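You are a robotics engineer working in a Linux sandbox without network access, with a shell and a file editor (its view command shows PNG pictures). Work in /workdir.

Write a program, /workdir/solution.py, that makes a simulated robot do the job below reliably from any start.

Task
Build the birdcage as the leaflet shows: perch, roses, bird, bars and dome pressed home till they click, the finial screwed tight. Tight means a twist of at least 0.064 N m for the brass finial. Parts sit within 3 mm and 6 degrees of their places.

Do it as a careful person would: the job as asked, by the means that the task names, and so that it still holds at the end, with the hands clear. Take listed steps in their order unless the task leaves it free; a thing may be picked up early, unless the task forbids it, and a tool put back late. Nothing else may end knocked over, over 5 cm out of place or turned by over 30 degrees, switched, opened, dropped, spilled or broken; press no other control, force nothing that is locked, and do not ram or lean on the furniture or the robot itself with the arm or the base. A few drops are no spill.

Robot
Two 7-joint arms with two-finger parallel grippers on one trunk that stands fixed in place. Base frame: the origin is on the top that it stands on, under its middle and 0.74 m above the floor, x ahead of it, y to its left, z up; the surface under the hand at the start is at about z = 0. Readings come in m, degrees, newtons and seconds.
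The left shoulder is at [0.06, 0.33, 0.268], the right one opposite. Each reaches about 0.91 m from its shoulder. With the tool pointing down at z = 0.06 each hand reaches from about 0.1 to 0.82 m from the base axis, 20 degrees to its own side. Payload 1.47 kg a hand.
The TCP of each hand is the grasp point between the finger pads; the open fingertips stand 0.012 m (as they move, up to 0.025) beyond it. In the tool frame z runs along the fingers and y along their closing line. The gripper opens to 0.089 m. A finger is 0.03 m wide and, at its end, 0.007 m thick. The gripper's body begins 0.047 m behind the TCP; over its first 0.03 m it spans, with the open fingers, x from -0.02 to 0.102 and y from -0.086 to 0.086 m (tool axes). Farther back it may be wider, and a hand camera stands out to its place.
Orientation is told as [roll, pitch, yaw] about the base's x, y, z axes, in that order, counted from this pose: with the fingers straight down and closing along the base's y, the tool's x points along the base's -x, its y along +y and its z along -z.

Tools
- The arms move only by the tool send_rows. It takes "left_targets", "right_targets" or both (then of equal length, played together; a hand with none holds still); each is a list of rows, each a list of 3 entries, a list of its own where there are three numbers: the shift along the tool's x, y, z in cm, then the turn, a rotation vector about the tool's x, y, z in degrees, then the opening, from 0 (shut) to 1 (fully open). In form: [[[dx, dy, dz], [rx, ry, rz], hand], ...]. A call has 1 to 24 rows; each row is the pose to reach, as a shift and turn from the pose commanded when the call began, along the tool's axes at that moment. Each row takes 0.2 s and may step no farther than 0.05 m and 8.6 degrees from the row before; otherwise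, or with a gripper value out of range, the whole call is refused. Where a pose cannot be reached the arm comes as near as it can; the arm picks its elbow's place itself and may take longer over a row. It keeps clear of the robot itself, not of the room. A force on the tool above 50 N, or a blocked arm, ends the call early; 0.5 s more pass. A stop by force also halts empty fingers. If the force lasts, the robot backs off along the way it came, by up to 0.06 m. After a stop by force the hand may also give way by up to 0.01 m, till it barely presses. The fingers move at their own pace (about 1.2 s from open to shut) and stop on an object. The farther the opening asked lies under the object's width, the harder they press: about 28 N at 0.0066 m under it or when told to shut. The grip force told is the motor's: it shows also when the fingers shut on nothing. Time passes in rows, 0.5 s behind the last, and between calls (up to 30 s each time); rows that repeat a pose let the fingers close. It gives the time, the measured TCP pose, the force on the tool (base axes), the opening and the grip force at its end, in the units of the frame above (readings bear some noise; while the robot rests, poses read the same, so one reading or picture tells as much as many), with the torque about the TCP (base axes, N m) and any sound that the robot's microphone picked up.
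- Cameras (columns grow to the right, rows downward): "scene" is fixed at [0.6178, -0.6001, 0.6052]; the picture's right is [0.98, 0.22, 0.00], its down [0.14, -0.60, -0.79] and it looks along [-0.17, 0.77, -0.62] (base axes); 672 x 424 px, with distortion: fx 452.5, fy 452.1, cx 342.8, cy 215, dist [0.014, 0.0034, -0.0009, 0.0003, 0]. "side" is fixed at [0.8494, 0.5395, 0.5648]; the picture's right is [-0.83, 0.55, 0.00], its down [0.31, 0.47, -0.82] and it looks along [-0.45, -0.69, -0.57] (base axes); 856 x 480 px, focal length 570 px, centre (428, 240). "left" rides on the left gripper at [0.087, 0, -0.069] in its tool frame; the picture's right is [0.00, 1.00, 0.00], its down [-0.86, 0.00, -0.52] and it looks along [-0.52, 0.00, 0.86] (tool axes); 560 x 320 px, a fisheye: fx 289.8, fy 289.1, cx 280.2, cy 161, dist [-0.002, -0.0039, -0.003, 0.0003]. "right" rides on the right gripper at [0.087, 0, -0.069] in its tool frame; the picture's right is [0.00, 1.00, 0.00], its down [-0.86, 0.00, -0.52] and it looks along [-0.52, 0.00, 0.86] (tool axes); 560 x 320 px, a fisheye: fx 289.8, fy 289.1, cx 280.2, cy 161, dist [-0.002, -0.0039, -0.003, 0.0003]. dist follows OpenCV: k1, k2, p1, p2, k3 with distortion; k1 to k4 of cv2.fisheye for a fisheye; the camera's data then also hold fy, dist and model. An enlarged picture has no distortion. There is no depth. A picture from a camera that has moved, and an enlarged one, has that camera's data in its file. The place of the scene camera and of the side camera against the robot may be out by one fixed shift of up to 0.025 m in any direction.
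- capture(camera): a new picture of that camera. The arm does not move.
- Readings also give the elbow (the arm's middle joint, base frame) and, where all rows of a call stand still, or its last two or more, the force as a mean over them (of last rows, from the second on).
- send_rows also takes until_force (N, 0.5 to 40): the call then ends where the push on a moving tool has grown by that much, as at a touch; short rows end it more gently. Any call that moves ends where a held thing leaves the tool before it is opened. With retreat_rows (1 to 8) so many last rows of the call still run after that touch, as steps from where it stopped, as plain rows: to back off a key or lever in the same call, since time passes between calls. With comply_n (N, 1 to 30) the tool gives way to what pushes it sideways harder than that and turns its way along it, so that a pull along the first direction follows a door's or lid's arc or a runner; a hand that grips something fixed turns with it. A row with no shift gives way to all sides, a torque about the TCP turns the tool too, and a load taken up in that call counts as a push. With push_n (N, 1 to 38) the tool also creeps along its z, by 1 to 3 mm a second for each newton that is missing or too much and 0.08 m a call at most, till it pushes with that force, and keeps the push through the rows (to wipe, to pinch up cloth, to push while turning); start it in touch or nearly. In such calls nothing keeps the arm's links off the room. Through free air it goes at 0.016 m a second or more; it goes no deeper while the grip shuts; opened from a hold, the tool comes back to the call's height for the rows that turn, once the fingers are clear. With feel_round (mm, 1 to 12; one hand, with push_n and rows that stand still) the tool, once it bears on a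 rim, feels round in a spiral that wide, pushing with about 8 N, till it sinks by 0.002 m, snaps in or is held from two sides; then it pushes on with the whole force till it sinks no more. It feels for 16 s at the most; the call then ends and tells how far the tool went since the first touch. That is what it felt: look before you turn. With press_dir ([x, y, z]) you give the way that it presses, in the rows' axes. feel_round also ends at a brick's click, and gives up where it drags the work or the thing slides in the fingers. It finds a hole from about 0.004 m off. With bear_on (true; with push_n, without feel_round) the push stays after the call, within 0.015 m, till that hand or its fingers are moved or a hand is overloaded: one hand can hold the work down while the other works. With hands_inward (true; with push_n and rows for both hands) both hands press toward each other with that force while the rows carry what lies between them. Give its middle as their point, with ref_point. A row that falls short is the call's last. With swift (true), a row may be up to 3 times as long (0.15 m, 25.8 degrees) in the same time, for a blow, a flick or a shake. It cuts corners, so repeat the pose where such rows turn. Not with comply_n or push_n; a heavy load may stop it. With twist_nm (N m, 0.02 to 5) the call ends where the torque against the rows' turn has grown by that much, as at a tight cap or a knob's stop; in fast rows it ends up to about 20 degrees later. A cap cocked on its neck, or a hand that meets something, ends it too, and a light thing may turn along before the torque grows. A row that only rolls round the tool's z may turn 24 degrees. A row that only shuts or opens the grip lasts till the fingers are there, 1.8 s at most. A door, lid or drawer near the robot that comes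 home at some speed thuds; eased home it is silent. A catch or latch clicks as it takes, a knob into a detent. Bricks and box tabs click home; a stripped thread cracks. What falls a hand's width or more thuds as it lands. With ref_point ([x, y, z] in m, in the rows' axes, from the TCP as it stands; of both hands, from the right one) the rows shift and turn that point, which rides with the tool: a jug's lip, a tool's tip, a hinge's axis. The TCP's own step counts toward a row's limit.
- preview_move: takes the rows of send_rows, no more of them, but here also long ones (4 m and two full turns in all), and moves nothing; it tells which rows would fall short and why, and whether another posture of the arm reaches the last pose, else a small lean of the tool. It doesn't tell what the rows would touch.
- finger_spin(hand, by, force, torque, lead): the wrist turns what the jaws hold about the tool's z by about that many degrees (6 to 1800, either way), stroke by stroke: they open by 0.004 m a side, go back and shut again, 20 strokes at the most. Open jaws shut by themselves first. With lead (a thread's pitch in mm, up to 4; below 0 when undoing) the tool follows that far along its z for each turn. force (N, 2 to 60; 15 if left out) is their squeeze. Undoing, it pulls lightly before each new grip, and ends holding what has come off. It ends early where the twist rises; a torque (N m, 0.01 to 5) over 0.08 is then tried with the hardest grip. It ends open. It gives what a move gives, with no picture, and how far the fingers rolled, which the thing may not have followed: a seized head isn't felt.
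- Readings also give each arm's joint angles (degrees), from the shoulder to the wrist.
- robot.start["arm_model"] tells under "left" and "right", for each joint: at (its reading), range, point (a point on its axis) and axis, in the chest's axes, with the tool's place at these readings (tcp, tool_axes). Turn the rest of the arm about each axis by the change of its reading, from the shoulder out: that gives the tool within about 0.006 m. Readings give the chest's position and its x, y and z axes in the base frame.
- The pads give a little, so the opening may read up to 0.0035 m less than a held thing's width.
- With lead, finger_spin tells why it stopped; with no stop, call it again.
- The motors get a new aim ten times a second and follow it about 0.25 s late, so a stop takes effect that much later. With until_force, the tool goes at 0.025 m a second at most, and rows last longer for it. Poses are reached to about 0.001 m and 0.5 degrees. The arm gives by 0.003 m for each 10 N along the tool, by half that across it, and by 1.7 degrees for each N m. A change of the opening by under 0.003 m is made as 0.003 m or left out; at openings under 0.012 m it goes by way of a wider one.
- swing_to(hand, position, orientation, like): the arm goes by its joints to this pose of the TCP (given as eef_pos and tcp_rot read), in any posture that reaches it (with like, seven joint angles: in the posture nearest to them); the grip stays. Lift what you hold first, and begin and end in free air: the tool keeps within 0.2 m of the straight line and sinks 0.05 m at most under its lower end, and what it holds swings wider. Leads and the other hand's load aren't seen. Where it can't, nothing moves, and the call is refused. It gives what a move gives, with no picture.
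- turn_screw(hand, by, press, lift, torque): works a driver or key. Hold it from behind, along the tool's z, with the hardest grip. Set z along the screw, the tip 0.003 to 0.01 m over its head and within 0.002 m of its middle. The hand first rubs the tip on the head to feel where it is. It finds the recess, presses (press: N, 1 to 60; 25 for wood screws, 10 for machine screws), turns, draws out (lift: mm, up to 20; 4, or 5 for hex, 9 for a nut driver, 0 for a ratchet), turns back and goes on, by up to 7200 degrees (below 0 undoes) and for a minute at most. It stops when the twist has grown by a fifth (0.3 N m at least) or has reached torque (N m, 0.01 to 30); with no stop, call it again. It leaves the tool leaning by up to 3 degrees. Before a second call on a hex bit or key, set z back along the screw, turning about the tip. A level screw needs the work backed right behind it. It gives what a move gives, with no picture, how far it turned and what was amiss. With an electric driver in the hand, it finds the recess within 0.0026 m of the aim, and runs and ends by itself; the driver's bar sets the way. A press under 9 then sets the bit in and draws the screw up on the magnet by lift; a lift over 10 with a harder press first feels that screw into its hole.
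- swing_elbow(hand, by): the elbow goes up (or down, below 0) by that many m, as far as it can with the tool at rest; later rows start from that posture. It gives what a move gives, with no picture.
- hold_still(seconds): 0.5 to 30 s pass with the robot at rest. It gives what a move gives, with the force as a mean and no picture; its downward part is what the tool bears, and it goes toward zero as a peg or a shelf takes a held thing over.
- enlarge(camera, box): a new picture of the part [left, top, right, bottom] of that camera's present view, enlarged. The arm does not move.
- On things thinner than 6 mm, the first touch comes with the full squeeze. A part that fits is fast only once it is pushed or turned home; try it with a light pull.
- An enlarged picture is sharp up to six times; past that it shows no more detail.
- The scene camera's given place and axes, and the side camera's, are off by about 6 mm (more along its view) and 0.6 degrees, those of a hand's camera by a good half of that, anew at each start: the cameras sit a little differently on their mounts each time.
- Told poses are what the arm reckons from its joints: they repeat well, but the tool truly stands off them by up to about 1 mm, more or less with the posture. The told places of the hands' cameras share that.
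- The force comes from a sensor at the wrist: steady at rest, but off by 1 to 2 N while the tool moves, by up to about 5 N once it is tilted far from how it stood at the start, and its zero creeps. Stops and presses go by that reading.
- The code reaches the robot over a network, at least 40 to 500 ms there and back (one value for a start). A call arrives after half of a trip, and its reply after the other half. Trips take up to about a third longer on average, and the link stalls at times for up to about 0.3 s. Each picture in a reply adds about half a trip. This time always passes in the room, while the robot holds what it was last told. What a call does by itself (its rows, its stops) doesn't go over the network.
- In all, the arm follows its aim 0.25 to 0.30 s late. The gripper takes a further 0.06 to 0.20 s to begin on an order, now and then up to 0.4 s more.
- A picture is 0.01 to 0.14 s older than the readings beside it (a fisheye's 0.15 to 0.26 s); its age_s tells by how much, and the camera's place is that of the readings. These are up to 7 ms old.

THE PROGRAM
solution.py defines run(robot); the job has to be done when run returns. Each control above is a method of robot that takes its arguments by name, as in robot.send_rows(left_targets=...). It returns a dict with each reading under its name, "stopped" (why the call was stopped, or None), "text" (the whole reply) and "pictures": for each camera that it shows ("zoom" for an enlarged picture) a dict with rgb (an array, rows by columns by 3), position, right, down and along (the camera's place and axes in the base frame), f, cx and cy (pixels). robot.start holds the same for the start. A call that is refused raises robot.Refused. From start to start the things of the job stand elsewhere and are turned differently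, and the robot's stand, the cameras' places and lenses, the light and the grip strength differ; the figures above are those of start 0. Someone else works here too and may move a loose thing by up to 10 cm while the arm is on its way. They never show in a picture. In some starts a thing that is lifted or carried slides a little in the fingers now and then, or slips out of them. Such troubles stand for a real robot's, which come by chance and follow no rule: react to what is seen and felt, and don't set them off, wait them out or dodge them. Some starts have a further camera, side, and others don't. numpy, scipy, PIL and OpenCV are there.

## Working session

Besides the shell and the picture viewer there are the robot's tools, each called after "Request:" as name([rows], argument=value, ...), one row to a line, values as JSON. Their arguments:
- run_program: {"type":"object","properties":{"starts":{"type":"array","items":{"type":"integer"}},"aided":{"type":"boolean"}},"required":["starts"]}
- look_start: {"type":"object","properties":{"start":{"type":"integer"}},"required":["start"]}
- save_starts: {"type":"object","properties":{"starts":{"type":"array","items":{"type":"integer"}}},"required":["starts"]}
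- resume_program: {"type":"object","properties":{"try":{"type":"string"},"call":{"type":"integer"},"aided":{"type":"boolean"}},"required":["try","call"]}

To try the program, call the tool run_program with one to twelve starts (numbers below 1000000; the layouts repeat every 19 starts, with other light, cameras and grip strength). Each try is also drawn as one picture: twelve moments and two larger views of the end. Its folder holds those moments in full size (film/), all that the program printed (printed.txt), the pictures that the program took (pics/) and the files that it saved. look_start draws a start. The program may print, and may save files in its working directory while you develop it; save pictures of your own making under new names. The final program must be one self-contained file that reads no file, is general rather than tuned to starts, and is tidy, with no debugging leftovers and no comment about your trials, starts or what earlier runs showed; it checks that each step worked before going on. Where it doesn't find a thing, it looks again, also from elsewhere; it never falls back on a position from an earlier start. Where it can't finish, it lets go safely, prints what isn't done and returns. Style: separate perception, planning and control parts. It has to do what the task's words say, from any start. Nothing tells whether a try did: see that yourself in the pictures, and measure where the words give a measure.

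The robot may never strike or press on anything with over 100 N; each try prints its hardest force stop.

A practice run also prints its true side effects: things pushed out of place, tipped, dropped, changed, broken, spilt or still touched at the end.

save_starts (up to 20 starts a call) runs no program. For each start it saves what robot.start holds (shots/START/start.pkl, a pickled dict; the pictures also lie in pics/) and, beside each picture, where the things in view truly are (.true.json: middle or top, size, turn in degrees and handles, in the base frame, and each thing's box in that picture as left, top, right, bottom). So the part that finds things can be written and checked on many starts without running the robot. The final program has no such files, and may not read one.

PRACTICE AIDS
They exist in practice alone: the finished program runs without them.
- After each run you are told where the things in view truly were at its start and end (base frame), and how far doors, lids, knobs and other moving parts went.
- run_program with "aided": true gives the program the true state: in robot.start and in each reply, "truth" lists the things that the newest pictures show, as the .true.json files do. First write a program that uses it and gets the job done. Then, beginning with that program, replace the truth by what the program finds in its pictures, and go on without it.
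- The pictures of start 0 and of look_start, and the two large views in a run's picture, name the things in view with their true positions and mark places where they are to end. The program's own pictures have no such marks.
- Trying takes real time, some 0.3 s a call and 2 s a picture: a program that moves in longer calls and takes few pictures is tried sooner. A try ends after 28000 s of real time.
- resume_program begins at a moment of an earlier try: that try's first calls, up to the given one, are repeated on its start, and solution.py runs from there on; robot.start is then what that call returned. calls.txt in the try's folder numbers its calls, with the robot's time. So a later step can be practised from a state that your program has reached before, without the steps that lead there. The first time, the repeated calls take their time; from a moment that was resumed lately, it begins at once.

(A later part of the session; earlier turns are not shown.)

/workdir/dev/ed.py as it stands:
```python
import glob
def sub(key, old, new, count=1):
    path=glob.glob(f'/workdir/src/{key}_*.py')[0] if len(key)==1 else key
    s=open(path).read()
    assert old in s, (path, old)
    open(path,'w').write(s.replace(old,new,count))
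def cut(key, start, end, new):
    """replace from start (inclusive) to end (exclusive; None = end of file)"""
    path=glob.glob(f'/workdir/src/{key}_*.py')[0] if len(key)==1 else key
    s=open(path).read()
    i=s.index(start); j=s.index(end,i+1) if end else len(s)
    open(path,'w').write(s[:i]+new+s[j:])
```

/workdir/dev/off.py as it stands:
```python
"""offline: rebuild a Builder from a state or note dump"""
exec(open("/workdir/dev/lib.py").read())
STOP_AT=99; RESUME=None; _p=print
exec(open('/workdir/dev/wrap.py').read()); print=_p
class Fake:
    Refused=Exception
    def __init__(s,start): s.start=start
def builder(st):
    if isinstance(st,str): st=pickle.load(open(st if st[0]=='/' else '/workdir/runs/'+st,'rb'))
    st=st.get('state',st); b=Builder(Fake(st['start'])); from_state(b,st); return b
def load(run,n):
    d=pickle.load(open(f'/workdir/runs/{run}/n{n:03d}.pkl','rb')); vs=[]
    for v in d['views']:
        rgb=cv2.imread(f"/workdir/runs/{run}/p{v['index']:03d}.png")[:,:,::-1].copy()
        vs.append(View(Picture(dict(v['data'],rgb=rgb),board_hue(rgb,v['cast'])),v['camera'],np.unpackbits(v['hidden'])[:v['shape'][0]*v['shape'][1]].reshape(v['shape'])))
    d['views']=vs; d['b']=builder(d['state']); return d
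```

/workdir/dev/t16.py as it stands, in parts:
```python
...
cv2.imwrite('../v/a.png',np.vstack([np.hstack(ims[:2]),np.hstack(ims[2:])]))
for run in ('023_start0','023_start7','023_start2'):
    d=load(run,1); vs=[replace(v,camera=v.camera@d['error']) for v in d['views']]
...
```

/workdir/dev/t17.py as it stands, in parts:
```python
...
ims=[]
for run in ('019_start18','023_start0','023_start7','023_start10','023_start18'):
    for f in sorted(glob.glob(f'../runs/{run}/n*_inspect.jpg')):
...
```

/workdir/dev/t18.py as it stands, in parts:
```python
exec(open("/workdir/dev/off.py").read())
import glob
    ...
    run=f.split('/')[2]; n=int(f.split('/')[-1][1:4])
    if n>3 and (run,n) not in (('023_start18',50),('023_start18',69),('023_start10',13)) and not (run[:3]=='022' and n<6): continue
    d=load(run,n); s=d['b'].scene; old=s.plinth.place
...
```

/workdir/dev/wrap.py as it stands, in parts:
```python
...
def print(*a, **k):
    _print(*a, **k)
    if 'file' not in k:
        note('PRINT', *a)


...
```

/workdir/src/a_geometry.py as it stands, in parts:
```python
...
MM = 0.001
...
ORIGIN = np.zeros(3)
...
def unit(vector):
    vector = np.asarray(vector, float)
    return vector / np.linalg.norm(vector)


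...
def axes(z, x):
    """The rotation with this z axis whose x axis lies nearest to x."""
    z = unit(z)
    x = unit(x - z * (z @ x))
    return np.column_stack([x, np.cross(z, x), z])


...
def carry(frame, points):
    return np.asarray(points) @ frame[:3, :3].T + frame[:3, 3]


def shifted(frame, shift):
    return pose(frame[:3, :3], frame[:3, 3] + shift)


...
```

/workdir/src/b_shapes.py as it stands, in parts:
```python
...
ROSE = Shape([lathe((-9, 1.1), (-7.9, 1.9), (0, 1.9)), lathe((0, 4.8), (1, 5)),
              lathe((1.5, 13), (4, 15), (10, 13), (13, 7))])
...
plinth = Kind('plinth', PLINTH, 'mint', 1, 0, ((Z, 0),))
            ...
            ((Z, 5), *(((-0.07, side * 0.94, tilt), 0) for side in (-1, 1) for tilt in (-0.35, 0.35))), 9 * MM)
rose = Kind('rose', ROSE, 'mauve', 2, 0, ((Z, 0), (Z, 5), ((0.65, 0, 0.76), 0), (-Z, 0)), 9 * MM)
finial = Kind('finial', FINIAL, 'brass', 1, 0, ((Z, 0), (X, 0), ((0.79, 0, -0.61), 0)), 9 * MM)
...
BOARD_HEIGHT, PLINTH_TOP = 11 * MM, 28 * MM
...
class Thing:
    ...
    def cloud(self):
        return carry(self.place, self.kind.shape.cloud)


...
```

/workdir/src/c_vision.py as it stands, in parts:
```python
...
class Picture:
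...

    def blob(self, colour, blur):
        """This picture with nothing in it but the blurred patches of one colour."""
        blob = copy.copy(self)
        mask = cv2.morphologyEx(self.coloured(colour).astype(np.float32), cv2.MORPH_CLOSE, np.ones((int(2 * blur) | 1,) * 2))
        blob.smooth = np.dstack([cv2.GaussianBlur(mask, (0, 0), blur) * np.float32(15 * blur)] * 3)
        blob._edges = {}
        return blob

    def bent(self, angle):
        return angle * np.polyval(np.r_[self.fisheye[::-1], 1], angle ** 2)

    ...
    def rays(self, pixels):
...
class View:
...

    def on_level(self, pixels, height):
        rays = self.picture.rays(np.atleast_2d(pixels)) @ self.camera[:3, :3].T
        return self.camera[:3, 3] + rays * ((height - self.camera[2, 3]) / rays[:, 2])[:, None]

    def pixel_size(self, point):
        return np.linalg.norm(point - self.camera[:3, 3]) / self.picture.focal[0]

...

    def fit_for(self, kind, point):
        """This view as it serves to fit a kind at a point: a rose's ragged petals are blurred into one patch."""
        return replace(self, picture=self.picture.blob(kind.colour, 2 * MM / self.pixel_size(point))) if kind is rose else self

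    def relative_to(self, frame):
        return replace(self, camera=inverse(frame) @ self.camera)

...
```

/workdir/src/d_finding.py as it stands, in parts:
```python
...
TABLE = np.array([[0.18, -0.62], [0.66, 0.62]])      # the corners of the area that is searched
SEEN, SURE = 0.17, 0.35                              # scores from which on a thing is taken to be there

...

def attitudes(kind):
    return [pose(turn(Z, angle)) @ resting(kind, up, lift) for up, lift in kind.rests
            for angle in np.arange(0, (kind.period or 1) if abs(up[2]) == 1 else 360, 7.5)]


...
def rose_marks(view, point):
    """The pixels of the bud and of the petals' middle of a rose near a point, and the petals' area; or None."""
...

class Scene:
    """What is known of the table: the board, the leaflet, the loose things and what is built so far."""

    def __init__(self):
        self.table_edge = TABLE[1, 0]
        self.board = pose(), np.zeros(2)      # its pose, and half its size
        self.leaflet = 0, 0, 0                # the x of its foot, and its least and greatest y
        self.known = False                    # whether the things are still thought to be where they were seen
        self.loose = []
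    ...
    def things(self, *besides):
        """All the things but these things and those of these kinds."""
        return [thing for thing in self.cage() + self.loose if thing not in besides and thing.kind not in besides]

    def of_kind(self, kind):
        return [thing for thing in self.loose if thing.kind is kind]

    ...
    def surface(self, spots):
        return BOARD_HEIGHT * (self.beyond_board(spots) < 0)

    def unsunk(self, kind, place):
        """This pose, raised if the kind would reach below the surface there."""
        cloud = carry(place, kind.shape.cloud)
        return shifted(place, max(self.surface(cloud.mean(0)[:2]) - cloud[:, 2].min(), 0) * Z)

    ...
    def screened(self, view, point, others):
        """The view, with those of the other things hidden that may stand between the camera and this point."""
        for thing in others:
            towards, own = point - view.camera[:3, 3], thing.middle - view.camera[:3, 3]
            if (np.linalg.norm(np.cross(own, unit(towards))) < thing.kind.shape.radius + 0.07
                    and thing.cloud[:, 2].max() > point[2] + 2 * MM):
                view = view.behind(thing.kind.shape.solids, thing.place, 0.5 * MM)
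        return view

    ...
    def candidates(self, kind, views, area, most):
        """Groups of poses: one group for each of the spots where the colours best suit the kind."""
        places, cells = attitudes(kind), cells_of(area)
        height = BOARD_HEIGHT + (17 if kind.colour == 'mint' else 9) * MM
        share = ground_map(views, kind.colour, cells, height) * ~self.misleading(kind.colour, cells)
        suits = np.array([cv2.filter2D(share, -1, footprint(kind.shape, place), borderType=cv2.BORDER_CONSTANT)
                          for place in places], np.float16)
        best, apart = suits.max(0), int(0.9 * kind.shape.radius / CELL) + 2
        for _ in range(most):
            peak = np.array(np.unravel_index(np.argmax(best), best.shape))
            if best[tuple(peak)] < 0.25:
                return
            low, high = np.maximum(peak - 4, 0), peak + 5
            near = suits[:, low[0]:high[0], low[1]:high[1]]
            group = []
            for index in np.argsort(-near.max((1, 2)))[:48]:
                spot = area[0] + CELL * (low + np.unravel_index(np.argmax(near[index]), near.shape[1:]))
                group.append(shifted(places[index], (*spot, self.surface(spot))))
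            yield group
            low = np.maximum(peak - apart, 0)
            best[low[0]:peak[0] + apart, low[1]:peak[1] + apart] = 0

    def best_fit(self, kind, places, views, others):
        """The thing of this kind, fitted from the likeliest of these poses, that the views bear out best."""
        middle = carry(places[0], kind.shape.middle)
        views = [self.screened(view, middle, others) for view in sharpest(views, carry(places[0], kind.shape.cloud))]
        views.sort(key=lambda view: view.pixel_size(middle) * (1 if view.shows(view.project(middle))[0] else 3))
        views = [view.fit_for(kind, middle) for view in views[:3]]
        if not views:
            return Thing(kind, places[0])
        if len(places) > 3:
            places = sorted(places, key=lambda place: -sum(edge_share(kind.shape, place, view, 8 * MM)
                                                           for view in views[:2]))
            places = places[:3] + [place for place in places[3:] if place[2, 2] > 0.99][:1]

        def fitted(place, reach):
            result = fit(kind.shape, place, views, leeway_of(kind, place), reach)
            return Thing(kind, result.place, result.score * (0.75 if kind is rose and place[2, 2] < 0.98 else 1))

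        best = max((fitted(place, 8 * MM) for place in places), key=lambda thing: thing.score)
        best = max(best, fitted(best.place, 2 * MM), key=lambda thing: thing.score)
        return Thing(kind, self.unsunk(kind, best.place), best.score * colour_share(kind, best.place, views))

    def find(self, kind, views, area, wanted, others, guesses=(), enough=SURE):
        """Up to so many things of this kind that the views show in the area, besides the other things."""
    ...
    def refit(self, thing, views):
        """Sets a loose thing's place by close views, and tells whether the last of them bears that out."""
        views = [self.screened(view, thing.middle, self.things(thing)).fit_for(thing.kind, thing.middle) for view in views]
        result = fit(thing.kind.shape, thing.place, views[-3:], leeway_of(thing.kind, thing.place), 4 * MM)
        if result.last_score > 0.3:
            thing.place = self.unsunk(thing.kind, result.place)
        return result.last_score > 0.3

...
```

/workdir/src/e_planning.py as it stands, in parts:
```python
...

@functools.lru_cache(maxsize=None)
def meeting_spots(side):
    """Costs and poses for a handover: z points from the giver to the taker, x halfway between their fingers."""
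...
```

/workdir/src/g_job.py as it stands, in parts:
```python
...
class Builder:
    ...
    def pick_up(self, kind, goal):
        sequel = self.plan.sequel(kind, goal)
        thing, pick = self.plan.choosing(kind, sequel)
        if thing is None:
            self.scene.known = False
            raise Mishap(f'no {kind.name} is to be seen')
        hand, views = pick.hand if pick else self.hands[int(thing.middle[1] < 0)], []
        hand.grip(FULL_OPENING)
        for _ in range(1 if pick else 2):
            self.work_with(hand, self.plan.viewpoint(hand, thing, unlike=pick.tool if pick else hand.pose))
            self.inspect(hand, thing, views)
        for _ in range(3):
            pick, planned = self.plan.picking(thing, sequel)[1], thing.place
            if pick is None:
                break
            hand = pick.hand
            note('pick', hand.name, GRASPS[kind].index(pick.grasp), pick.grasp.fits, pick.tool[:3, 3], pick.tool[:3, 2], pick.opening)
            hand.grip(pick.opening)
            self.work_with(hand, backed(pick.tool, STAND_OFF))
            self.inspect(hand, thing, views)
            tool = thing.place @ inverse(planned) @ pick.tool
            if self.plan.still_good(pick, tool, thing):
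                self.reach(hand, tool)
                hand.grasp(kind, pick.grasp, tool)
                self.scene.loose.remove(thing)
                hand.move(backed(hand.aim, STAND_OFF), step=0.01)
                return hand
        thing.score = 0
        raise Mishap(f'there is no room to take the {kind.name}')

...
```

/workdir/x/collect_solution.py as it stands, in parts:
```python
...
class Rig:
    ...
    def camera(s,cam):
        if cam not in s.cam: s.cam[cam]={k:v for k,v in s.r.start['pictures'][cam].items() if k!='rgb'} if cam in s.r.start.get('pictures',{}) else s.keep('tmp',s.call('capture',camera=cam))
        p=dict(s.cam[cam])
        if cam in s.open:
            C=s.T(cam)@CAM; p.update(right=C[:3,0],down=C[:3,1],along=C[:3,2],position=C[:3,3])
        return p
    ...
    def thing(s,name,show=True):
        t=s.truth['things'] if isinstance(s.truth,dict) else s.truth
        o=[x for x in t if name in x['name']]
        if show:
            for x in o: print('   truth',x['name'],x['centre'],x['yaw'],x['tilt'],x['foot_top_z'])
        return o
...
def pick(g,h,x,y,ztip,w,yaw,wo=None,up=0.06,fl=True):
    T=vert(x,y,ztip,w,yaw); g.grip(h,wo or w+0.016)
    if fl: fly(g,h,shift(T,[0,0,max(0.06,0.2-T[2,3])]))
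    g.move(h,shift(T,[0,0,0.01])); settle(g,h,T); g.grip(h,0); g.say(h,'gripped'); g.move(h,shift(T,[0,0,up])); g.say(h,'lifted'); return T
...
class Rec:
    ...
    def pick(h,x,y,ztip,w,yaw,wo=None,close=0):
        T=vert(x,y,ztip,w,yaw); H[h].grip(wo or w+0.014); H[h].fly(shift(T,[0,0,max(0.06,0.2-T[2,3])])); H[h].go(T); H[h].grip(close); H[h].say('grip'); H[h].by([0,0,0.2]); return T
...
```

```bash
cd /workdir && PYTHONPATH=dev python3 - <<'E'
from ed import *
cut('c','    def blob(self','    def bent(','')
cut('c','    def fit_for(','    def relative_to(','''    def ray(self, pixel):
        return unit(self.camera[:3, :3] @ self.picture.rays(pixel[None])[0])

''')
cut('c','    def on_level(','    def pixel_size','')
sub('d','''class Scene:''','''def fit_rose(guesses, views):
    """A rose's ragged outline tells little; it is placed, from the best of these guesses, by its bud and its middle."""
    middle = carry(guesses[0], ROSE.middle)
    sightings = [(view, *marks) for view in views for marks in [rose_marks(view, middle)] if marks]

    def fitted(guess):
        slopes, misses, wholes = [np.diag([0.02, 0.02, 0.3])], [ORIGIN], []
        for view, pixels, area in sightings:
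            ratio = area / (ROSE_AREA * (0.45 + 0.58 * abs(view.ray(pixels[1]) @ guess[:3, 2])))
            wholes.append(min(ratio, 1 / ratio))
            for point, pixel, weight in zip(carry(guess, ROSE_MARKS), pixels, (1, min(1.1 * ratio, 1) ** 6)):
                slopes.append(weight * axes(view.ray(pixel), X + Y)[:, :2].T)
                misses.append(slopes[-1] @ (view.camera[:3, 3] - point))
        shift, (squares,) = np.linalg.lstsq(np.vstack(slopes), np.concatenate(misses))[:2]
        likeness = np.exp(-squares / len(sightings) / (3 * MM) ** 2) * max(wholes) * (1 if guess[2, 2] > 0.99 else 0.85)
        return Thing(rose, shifted(guess, shift), likeness)

    return max(map(fitted, guesses), key=lambda thing: thing.score) if sightings else Thing(rose, guesses[0])


class Scene:''')
sub('d','''SEEN, SURE = 0.17''','''ROSE_MARKS = np.array([8.5 * Z, 3 * Z]) * MM         # a rose's bud and the middle of its petals
ROSE_AREA = 735 * MM ** 2
SEEN, SURE = 0.17''')
sub('d','''    def unsunk(''','''    def support(self, spot):
        """The height of what a thing rests on at a place (x, y)."""
        on_plinth = self.plinth and np.linalg.norm(spot - self.plinth.place[:2, 3]) < 0.06
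        return PLINTH_TOP if on_plinth else self.surface(spot)

    def rests_at(self, kind, spot):
        return [shifted(place, (*spot, self.support(spot))) for place in attitudes(kind)]

    def unsunk(''')
sub('d','''        views = [view.fit_for(kind, middle) for view in views[:3]]
        if not views:
            return Thing(kind, places[0])
''','''        views = views[:3]
        if not views:
            return Thing(kind, places[0])
        if kind is rose:
            return fit_rose(self.rests_at(rose, middle[:2]), views)
''')
sub('d',"result.score * (0.75 if kind is rose and place[2, 2] < 0.98 else 1))","result.score)")
sub('d','group.append(shifted(places[index], (*spot, self.surface(spot))))','group.append(shifted(places[index], (*spot, self.surface(spot) if kind is plinth else self.support(spot))))')
sub('d','''self.things(thing)).fit_for(thing.kind, thing.middle) for view in views]
''','''self.things(thing)) for view in views]
        if thing.kind is rose:
            found = fit_rose(self.rests_at(rose, thing.middle[:2]), views[-3:])
            there = found.score > SURE and rose_marks(views[-1], thing.middle) is not None
            thing.place = found.place if there else thing.place
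            return there
''')
sub('d','''            if (np.linalg.norm(np.cross(own, unit(towards))) < thing.kind.shape.radius + 0.07
                    and thing.cloud[:, 2].max() > point[2] + 2 * MM):''','''            if (np.linalg.norm(np.cross(own, unit(towards))) < thing.kind.shape.radius + 0.07
                    and (thing.kind is rose or thing.cloud[:, 2].max() > point[2] + 2 * MM)):''')
sub('d','''def attitudes(kind):''','''@functools.lru_cache(maxsize=None)
def attitudes(kind):''')
sub('b',"((Z, 0), (Z, 5), ((0.65, 0, 0.76), 0), (-Z, 0))","((Z, 0), (Z, 5), ((0.65, 0, 0.76), 0))")
sub('g','for _ in range(1 if pick else 2):','for _ in range(1 if pick and kind is not rose else 2):')
sub('g','unlike=pick.tool if pick else hand.pose))','unlike=pick.tool if pick and not views else hand.pose))')
E
cd dev; cat > t19.py <<'E'
exec(open("/workdir/dev/off.py").read())
import glob
for run in ('019_start18','023_start0','023_start2','023_start7','023_start10','023_start18'):
    for f in sorted(glob.glob(f'../runs/{run}/n*.jpg')):
        n=int(f.split('/')[-1][1:4]); t=pickle.load(open(f[:f.rindex('_')]+'.pkl','rb'))
        if t['text'][0]=='survey' and n<20 and (run[:3]=='019' or n<4):
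            d=load(run,n); s=d['b'].scene; t0=time.time()
            r=s.find(rose,d['views'],TABLE,2-sum(t.kind is rose for t in s.built),[t for t in s.things() if t not in s.of_kind(rose) and t.kind not in (bar,stand,perch,finial)])
            print(run,n,'survey',[(round(t.score,2),(t.middle/MM).round(1),t.place[:3,2].round(2)) for t in r],round(time.time()-t0,1))
        if t['text'][0]!='inspect' or t['text'][1]!='rose' or len(t['views'])<2: continue
        d=load(run,n); s=d['b'].scene; p=carry(d['place'],ROSE.middle)
        print(run,n,[(round(t.score,2),(t.middle/MM).round(1),t.place[:3,2].round(2)) for k in (1,2) for t in [fit_rose(s.rests_at(rose,p[:2]),d['views'][:k])]])
E
python3 t19.py | sed 's/np.float64//g; s/array//g; s/  */ /g'
```

```text
019_start18 2 [((0.93), ([560. , 141.5, 22. ]), ([0., 0., 1.])), ((0.91), ([559.9, 141.5, 21.9]), ([0., 0., 1.]))]
019_start18 4 [((0.94), ([555.8, -17.1, 22. ]), ([0., 0., 1.])), ((0.92), ([554.9, -17.2, 23.7]), ([0., 0., 1.]))]
019_start18 8 [((0.77), ([554.1, 135.9, 20. ]), ([-0.64, 0.08, 0.76])), ((0.79), ([554.3, 136.1, 19.7]), ([-0.65, 0. , 0.76]))]
019_start18 9 survey [((0.77), ([553.6, 135.4, 21.4]), ([-0.63, 0.17, 0.76]))] 1.1
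019_start18 11 [((0.8), ([555.2, 135.1, 20. ]), ([-0.63, 0.17, 0.76])), ((0.69), ([555., 136., 22.]), ([-0.65, 0. , 0.76]))]
019_start18 12 survey [((0.69), ([553.7, 135.8, 21.3]), ([-0.64, 0.08, 0.76]))] 1.1
019_start18 14 [((0.79), ([554. , 135.4, 20. ]), ([-0.64, 0.08, 0.76])), ((0.75), ([553.8, 135.7, 20.6]), ([-0.65, 0. , 0.76]))]
019_start18 15 survey [((0.77), ([553.8, 136. , 21.3]), ([-0.64, 0.08, 0.76]))] 1.2
019_start18 17 [((0.79), ([554.1, 135.8, 20. ]), ([-0.64, 0.08, 0.76])), ((0.76), ([553.8, 136.2, 20.6]), ([-0.65, 0. , 0.76]))]
019_start18 18 survey [((0.71), ([553.6, 135.6, 21.6]), ([-0.63, 0.17, 0.76]))] 1.1
019_start18 19 survey [((0.71), ([553.6, 135.8, 21.2]), ([-0.63, 0.17, 0.76]))] 1.1
019_start18 21 [((0.79), ([554.1, 135.7, 20. ]), ([-0.64, 0.08, 0.76])), ((0.76), ([553.8, 135.8, 20.9]), ([-0.65, 0. , 0.76]))]
023_start0 3 survey [((0.82), ([405. , -97.3, 22. ]), ([0., 0., 1.])), ((0.76), ([298.9, 139.7, 22.4]), ([0., 0., 1.]))] 1.2
023_start0 10 [((0.91), ([402.2, -96.4, 27. ]), ([0., 0., 1.])), ((0.88), ([403.5, -96.7, 24.1]), ([0., 0., 1.]))]
023_start2 3 survey [((0.75), ([525.2, 116.3, 27.4]), ([0., 0., 1.]))] 1.2
023_start7 3 survey [((0.73), ([526. , 116.6, 25.5]), ([0., 0., 1.])), ((0.55), ([487.3, 5. , 23.1]), ([0., 0., 1.]))] 1.2
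023_start7 10 [((0.74), ([522.9, 116.8, 22. ]), ([0., 0., 1.])), ((0.71), ([525.8, 117.4, 27.1]), ([0., 0., 1.]))]
023_start10 3 survey [((0.86), ([541.3, 212. , 21.8]), ([0., 0., 1.])), ((0.81), ([548.8, 114.4, 24.8]), ([0., 0., 1.]))] 1.1
023_start10 10 [((0.93), ([547.8, 113.7, 27. ]), ([0., 0., 1.])), ((0.83), ([549.6, 114.5, 22.3]), ([0., 0., 1.]))]
023_start10 15 [((0.91), ([541.3, 212.5, 22. ]), ([0., 0., 1.])), ((0.89), ([540.6, 212.2, 23.7]), ([0., 0., 1.]))]
023_start18 3 survey [((0.88), ([555.3, -17.6, 21.5]), ([0., 0., 1.])), ((0.78), ([560.2, 141.7, 21.5]), ([0., 0., 1.]))] 1.1
023_start18 9 [((0.92), ([559.5, 141.4, 22. ]), ([0., 0., 1.])), ((0.89), ([559.5, 141.5, 22.4]), ([0., 0., 1.]))]
023_start18 13 [((0.94), ([555. , -17.4, 22. ]), ([0., 0., 1.])), ((0.9), ([555. , -17.1, 21.7]), ([0., 0., 1.]))]
023_start18 16 [((0.95), ([555.6, -17.6, 22. ]), ([0., 0., 1.])), ((0.91), ([555.3, -17.3, 22.5]), ([0., 0., 1.]))]
```

```bash
cd /workdir; wc -l src/*.py; ls; ls runs | tail -20; cat src/a_geometry.py src/b_shapes.py
```

```text
   97 src/a_geometry.py
  179 src/b_shapes.py
  278 src/c_vision.py
  362 src/d_finding.py
  417 src/e_planning.py
  199 src/f_control.py
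  328 src/g_job.py
 1860 total
L
build.py
dev
dump.py
grid.py
pics
runs
shots
solution.py
src
start0
v
x
011_start9
012_start0
012_start18
012_start4
013_start18
014_start18
015_start18
016_start18
017_start18
018_start18
018_start4
019_start18
020_start18
021_start18
022_start18
023_start0
023_start10
023_start18
023_start2
023_start7
"""Builds the birdcage: perch, roses, bird, bars, ring, dome and finial, in the leaflet's order.

The file has six parts: geometry, the shapes of the parts, perception, planning, control and the job.
Lengths are in metres and angles in degrees, except in the shapes, which are given in millimetres.
"""
import copy
import functools
import heapq
import itertools
from dataclasses import dataclass, replace

import cv2
import numpy as np
from scipy.spatial import cKDTree
from scipy.spatial.transform import Rotation

# ======================================================================================================
# Geometry: a pose is a 4 x 4 matrix
# ======================================================================================================

MM = 0.001
X, Y, Z = np.eye(3)
ORIGIN = np.zeros(3)
FINGERS_DOWN = np.diag([-1.0, 1.0, -1.0])


def unit(vector):
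    vector = np.asarray(vector, float)
    return vector / np.linalg.norm(vector)


def turn(axis, angle):
    return cv2.Rodrigues(unit(axis) * np.radians(angle))[0]


def turn_vector(rotation):
    return Rotation.from_matrix(rotation).as_rotvec()


def heading(angle):
    return turn(Z, angle)[:, 0]


def bearing(vector):
    return np.degrees(np.arctan2(vector[1], vector[0]))


def angle_between(a, b):
    return np.degrees(np.arccos(np.clip(unit(a) @ unit(b), -1, 1)))


def axes(z, x):
    """The rotation with this z axis whose x axis lies nearest to x."""
    z = unit(z)
    x = unit(x - z * (z @ x))
    return np.column_stack([x, np.cross(z, x), z])


def pose(rotation=np.eye(3), position=ORIGIN):
    result = np.eye(4)
    result[:3, :3], result[:3, 3] = rotation, position
    return result


def inverse(frame):
    return pose(frame[:3, :3].T, -frame[:3, :3].T @ frame[:3, 3])


def carry(frame, points):
    return np.asarray(points) @ frame[:3, :3].T + frame[:3, 3]


def shifted(frame, shift):
    return pose(frame[:3, :3], frame[:3, 3] + shift)


def twisted(frame, twist, pivot):
    """The frame shifted by twist[:3] and turned about the pivot by the rotation vector twist[3:]."""
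    rotation = cv2.Rodrigues(np.asarray(twist[3:], float))[0]
    return pose(rotation, pivot - rotation @ pivot + twist[:3]) @ frame


def twist_to(start, end):
    """The shift and the rotation vector, about the start's origin, that lead from one pose to another."""
    return np.r_[end[:3, 3] - start[:3, 3], turn_vector(end[:3, :3] @ start[:3, :3].T)]


def between(start, end, share):
    return twisted(start, twist_to(start, end) * share, start[:3, 3])


def fingers_down(position, yaw):
    return pose(turn(Z, yaw) @ FINGERS_DOWN, position)


def backed(tool, distance):
    return shifted(tool, -distance * tool[:3, 2])


# ======================================================================================================
# Shapes: unions of convex solids, each given by points on its surface. A part's origin is the middle of
# the face with which it bears on its seat, and its z axis points up when it is fitted.
# ======================================================================================================

class Shape:
    """solids make the outline; each of the rings is a centre and the radii of level circles that show there."""

    def __init__(self, solids, rings=(), known_by_rings=False):
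        self.solids = [np.asarray(solid) * MM for solid in solids]
        self.rings = [(np.array(centre) * MM, np.array(radii) * MM) for centre, *radii in rings]
        self.known_by_rings = known_by_rings
        points = np.vstack(self.solids)
        self.middle = (points.min(0) + points.max(0)) / 2
        self.radius = np.linalg.norm(points - self.middle, axis=1).max()
        self.cloud = thinned(points, 2 * MM)
        self.outlined_up_to = points[:, 2].max() + MM

    def foot(self):
        """This shape with only its peg and the face that it bears on outlined."""
        foot = copy.copy(self)
        foot.outlined_up_to = 0.5 * MM
        return foot


def thinned(points, spacing):
    return points[np.unique(np.round(points / spacing), axis=0, return_index=True)[1]]


def circle(radius, height, count=48):
    angles = np.linspace(0, 2 * np.pi, count, endpoint=False)
    return np.column_stack([radius * np.cos(angles), radius * np.sin(angles), np.full(count, height)])


def lathe(*profile, count=48):
    """A convex solid of revolution through these (height, radius) pairs."""
    heights, radii = np.array(profile, float).T
    levels = np.union1d(heights, np.arange(heights[0], heights[-1], 4))
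    return np.vstack([circle(np.interp(z, heights, radii), z, count) for z in levels])


def ellipsoid(centre, radii, pitch=0, count=500):
    heights = np.linspace(-1, 1, count)
    angles = np.arange(count) * np.pi * (3 - np.sqrt(5))
    widths = np.sqrt(1 - heights ** 2)
    ball = np.column_stack([widths * np.cos(angles), widths * np.sin(angles), heights])
    return (ball * radii) @ turn(Y, pitch).T + centre


def rod(start, end, radius, end_radius=None):
    along = np.subtract(end, start)
    profile = (0, radius), (np.linalg.norm(along), radius if end_radius is None else end_radius)
    return carry(pose(axes(along, Y), start), lathe(*profile, count=16))


def block(low, high, spacing):
    """Points on the faces of a box."""
    ticks = [np.linspace(a, b, int(abs(b - a) / spacing) + 2) for a, b in zip(low, high)]
    points = np.stack(np.meshgrid(*ticks), axis=-1).reshape(-1, 3)
    return points[np.any((points == low) | (points == high), axis=1)]


def annulus(inner, outer, bottom, top, pieces=24):
    edges = [circle(radius, z, 4 * pieces) for radius in (inner, outer) for z in (bottom, top)]
    return [np.vstack([np.roll(edge, -4 * piece, 0)[:5] for edge in edges]) for piece in range(pieces)]


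def spun(points, angles):
    return [np.asarray(points) @ turn(Z, angle).T for angle in angles]


# The plinth's x axis points to the side on which the roses stand.
BAR_ANGLES = 22.5 + 45 * np.arange(8)
BAR_HOLES = spun([52, 0, 0], BAR_ANGLES)
ROSE_HOLES = [np.array([19.9, side * 21, 0]) for side in (-1, 1)]

PLINTH_BODY = [np.vstack([lathe((-17, 63), (-4, 63), (0, 60.5), count=96)] + [circle(r, 0) for r in range(5, 60, 5)])]
PLINTH_HOLES = ([(ORIGIN, 4.15, 5.55)] + [(hole, 2.2, 3.65) for hole in ROSE_HOLES]
                + [(hole, 3.1, 4.55) for hole in BAR_HOLES])
PLINTH = Shape(PLINTH_BODY)
PERCH = Shape([lathe((-10, 2.9), (-8.9, 3.95), (0, 3.95)), lathe((0, 9), (2.8, 9), (6.5, 5)),
               lathe((6.5, 5), (16.4, 6.75), (29.5, 5)), lathe((29.5, 5), (33.5, 7), (40, 7), (41, 6.1))])
ROSE = Shape([lathe((-9, 1.1), (-7.9, 1.9), (0, 1.9)), lathe((0, 4.8), (1, 5)),
              lathe((1.5, 13), (4, 15), (10, 13), (13, 7))])
BIRD = Shape([lathe((-9, 1.1), (-7.9, 1.9), (0, 1.9)), lathe((0, 5), (3, 5)),
              ellipsoid((0, 0, 12.2), (17.4, 10.8, 11)), ellipsoid((-12.3, 0, 24.2), (7.45, 7.45, 7.45)),
              rod((-18, 0, 24.2), (-24.7, 0, 24.2), 2, 0.2), ellipsoid((20, 0, 20), (11.9, 5.9, 2.2), -32)]
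             + [ellipsoid((3.4, side * 8.3, 14.5), (11.5, 3, 5.2), -14) for side in (-1, 1)])
BAR = Shape([lathe((-10, 2), (-9, 2.95), (0, 2.95)), lathe((0, 5), (3.7, 5), (6.5, 3.2)), lathe((6.5, 3), (88, 3)),
             lathe((88, 3), (93, 6), (99.3, 6), (100, 5.3)), lathe((100, 2.95), (107, 2.95), (110, 1.5))])
RING = Shape(annulus(43, 61, 0, 9), [((0, 0, 9), 43.3), ((0, 0, 9), 60.5)]
             + [(hole + (0, 0, 9), 3.4) for hole in BAR_HOLES], True)
RIB = [(45 * np.cos(angle), 0, 3.3 + 45 * np.sin(angle)) for angle in np.radians(np.linspace(0, 78, 7))]
DOME = Shape(annulus(40, 42.8, -7, 0) + annulus(40, 48, 0, 3.2)
             + [piece for ends in zip(RIB, RIB[1:]) for piece in spun(rod(*ends, 1.6), BAR_ANGLES)]
             + [lathe((45, 11), (61, 11), (62, 10)), lathe((62, 3), (70, 3), (71, 2.2))],
             [((0, 0, 3.2), 40), ((0, 0, 62), 10), ((0, 0, 71), 2.2)])
FINIAL = Shape([lathe((0, 9.3), (3, 12), (12, 12), (22, 3)), lathe((22, 3), (27, 1))])
STAND = Shape([lathe((-14, 9), (0, 6.5))], [(ORIGIN, 6.5)])


@dataclass(frozen=True, eq=False)
class Kind:
    name: str
    shape: Shape
    colour: str
    count: int
    period: int          # the turn about its z axis after which it looks the same; 0 for a round thing
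    rests: tuple         # the ways it may rest: (what is up in its own frame, mm above the surface)
    peg: float = 0.0     # how far it reaches into its seat

    def alike(self, place, step=15):
        """All the poses that can't be told from this one."""
        if not self.period:
            place = pose(axes(place[:3, 2], Z + X / 20), place[:3, 3])
        return [place @ pose(turn(Z, angle)) for angle in range(0, 360, self.period or step)]


plinth = Kind('plinth', PLINTH, 'mint', 1, 0, ((Z, 0),))
ring = Kind('ring', RING, 'mint', 1, 45, ((Z, 8), (Z, 0)), 10 * MM)
dome = Kind('dome', DOME, 'white', 1, 45, ((Z, 0),), 7 * MM)
bird = Kind('bird', BIRD, 'blue', 1, 360,
            ((Z, 5), *(((-0.07, side * 0.94, tilt), 0) for side in (-1, 1) for tilt in (-0.35, 0.35))), 9 * MM)
rose = Kind('rose', ROSE, 'mauve', 2, 0, ((Z, 0), (Z, 5), ((0.65, 0, 0.76), 0)), 9 * MM)
finial = Kind('finial', FINIAL, 'brass', 1, 0, ((Z, 0), (X, 0), ((0.79, 0, -0.61), 0)), 9 * MM)
perch = Kind('perch', PERCH, 'wood', 1, 0, (((1, 0, -0.055), 0),), 10 * MM)
bar = Kind('bar', BAR, 'white', 8, 0, ((X, 0),), 10 * MM)
stand = Kind('stand', STAND, 'wood', 24, 0, ((Z, 0),))

# What each part is fitted to, in the plinth's frame.
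HOLES = Shape(PLINTH_BODY, PLINTH_HOLES, True)
HOSTS = {perch: HOLES, rose: HOLES, bird: HOLES, bar: HOLES,
         ring: Shape([solid / MM + hole for hole in BAR_HOLES for solid in BAR.solids[2:]]),
         dome: Shape(annulus(43, 61, 100, 109), [(hole + (0, 0, 109), 3.4) for hole in BAR_HOLES], True),
         finial: Shape([solid / MM + (0, 0, 109) for solid in DOME.solids], [((0, 0, 171), 10), ((0, 0, 180), 2.2)])}

BOARD_HEIGHT, PLINTH_TOP = 11 * MM, 28 * MM
LEAFLET_HEIGHT, LEAFLET_SLOPE = 0.27, 1.45
FULL_OPENING = 0.0888


@dataclass(eq=False)
class Thing:
    kind: Kind
    place: np.ndarray
    score: float = 0.0

    @property
    def middle(self):
        return carry(self.place, self.kind.shape.middle)

    @property
    def cloud(self):
        return carry(self.place, self.kind.shape.cloud)


def fingertips(opening):
    """How far the fingertips stand beyond the tool's centre point; the fingers swing on 55 mm links."""
    return np.sqrt(0.055 ** 2 - (opening / 2 - 0.0089) ** 2) - 0.03


@functools.lru_cache(maxsize=None)
def gripper_boxes(opening):
    """The lowest and highest corners of boxes, in the tool's frame, that together hold the gripper."""
    tip, pad = fingertips(opening) / MM, opening / 2 / MM
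    knuckle, knuckle_height = (np.interp(opening, (0, 0.03, FULL_OPENING), at) for at in ((55, 69, 89), (-25, -34, -54)))
    side = [((-16, pad, tip - 42), (16, pad + 6.5, tip)), ((-10, pad, tip - 50), (10, pad + 13.5, tip - 9)),
            ((-16, pad, -80), (16, pad + 30, tip - 42)), ((-17, pad, -95), (17, knuckle, knuckle_height))]
    other_side = [((low[0], -high[1], low[2]), (high[0], -low[1], high[2])) for low, high in side]
    body = [((-24, -54, -80), (32, 54, -45)), ((-41, -54, -190), (41, 54, -80)), ((-59, -19, -123), (-30, 19, -79)),
            ((30, -16, -130), (80, 16, -85)), ((74, -16, -105), (112, 16, -64))]
    return np.array(side + other_side + body) * MM


@functools.lru_cache(maxsize=None)
def gripper_solids(opening):
    return [block(low, high, 6 * MM) for low, high in gripper_boxes(opening)]
```

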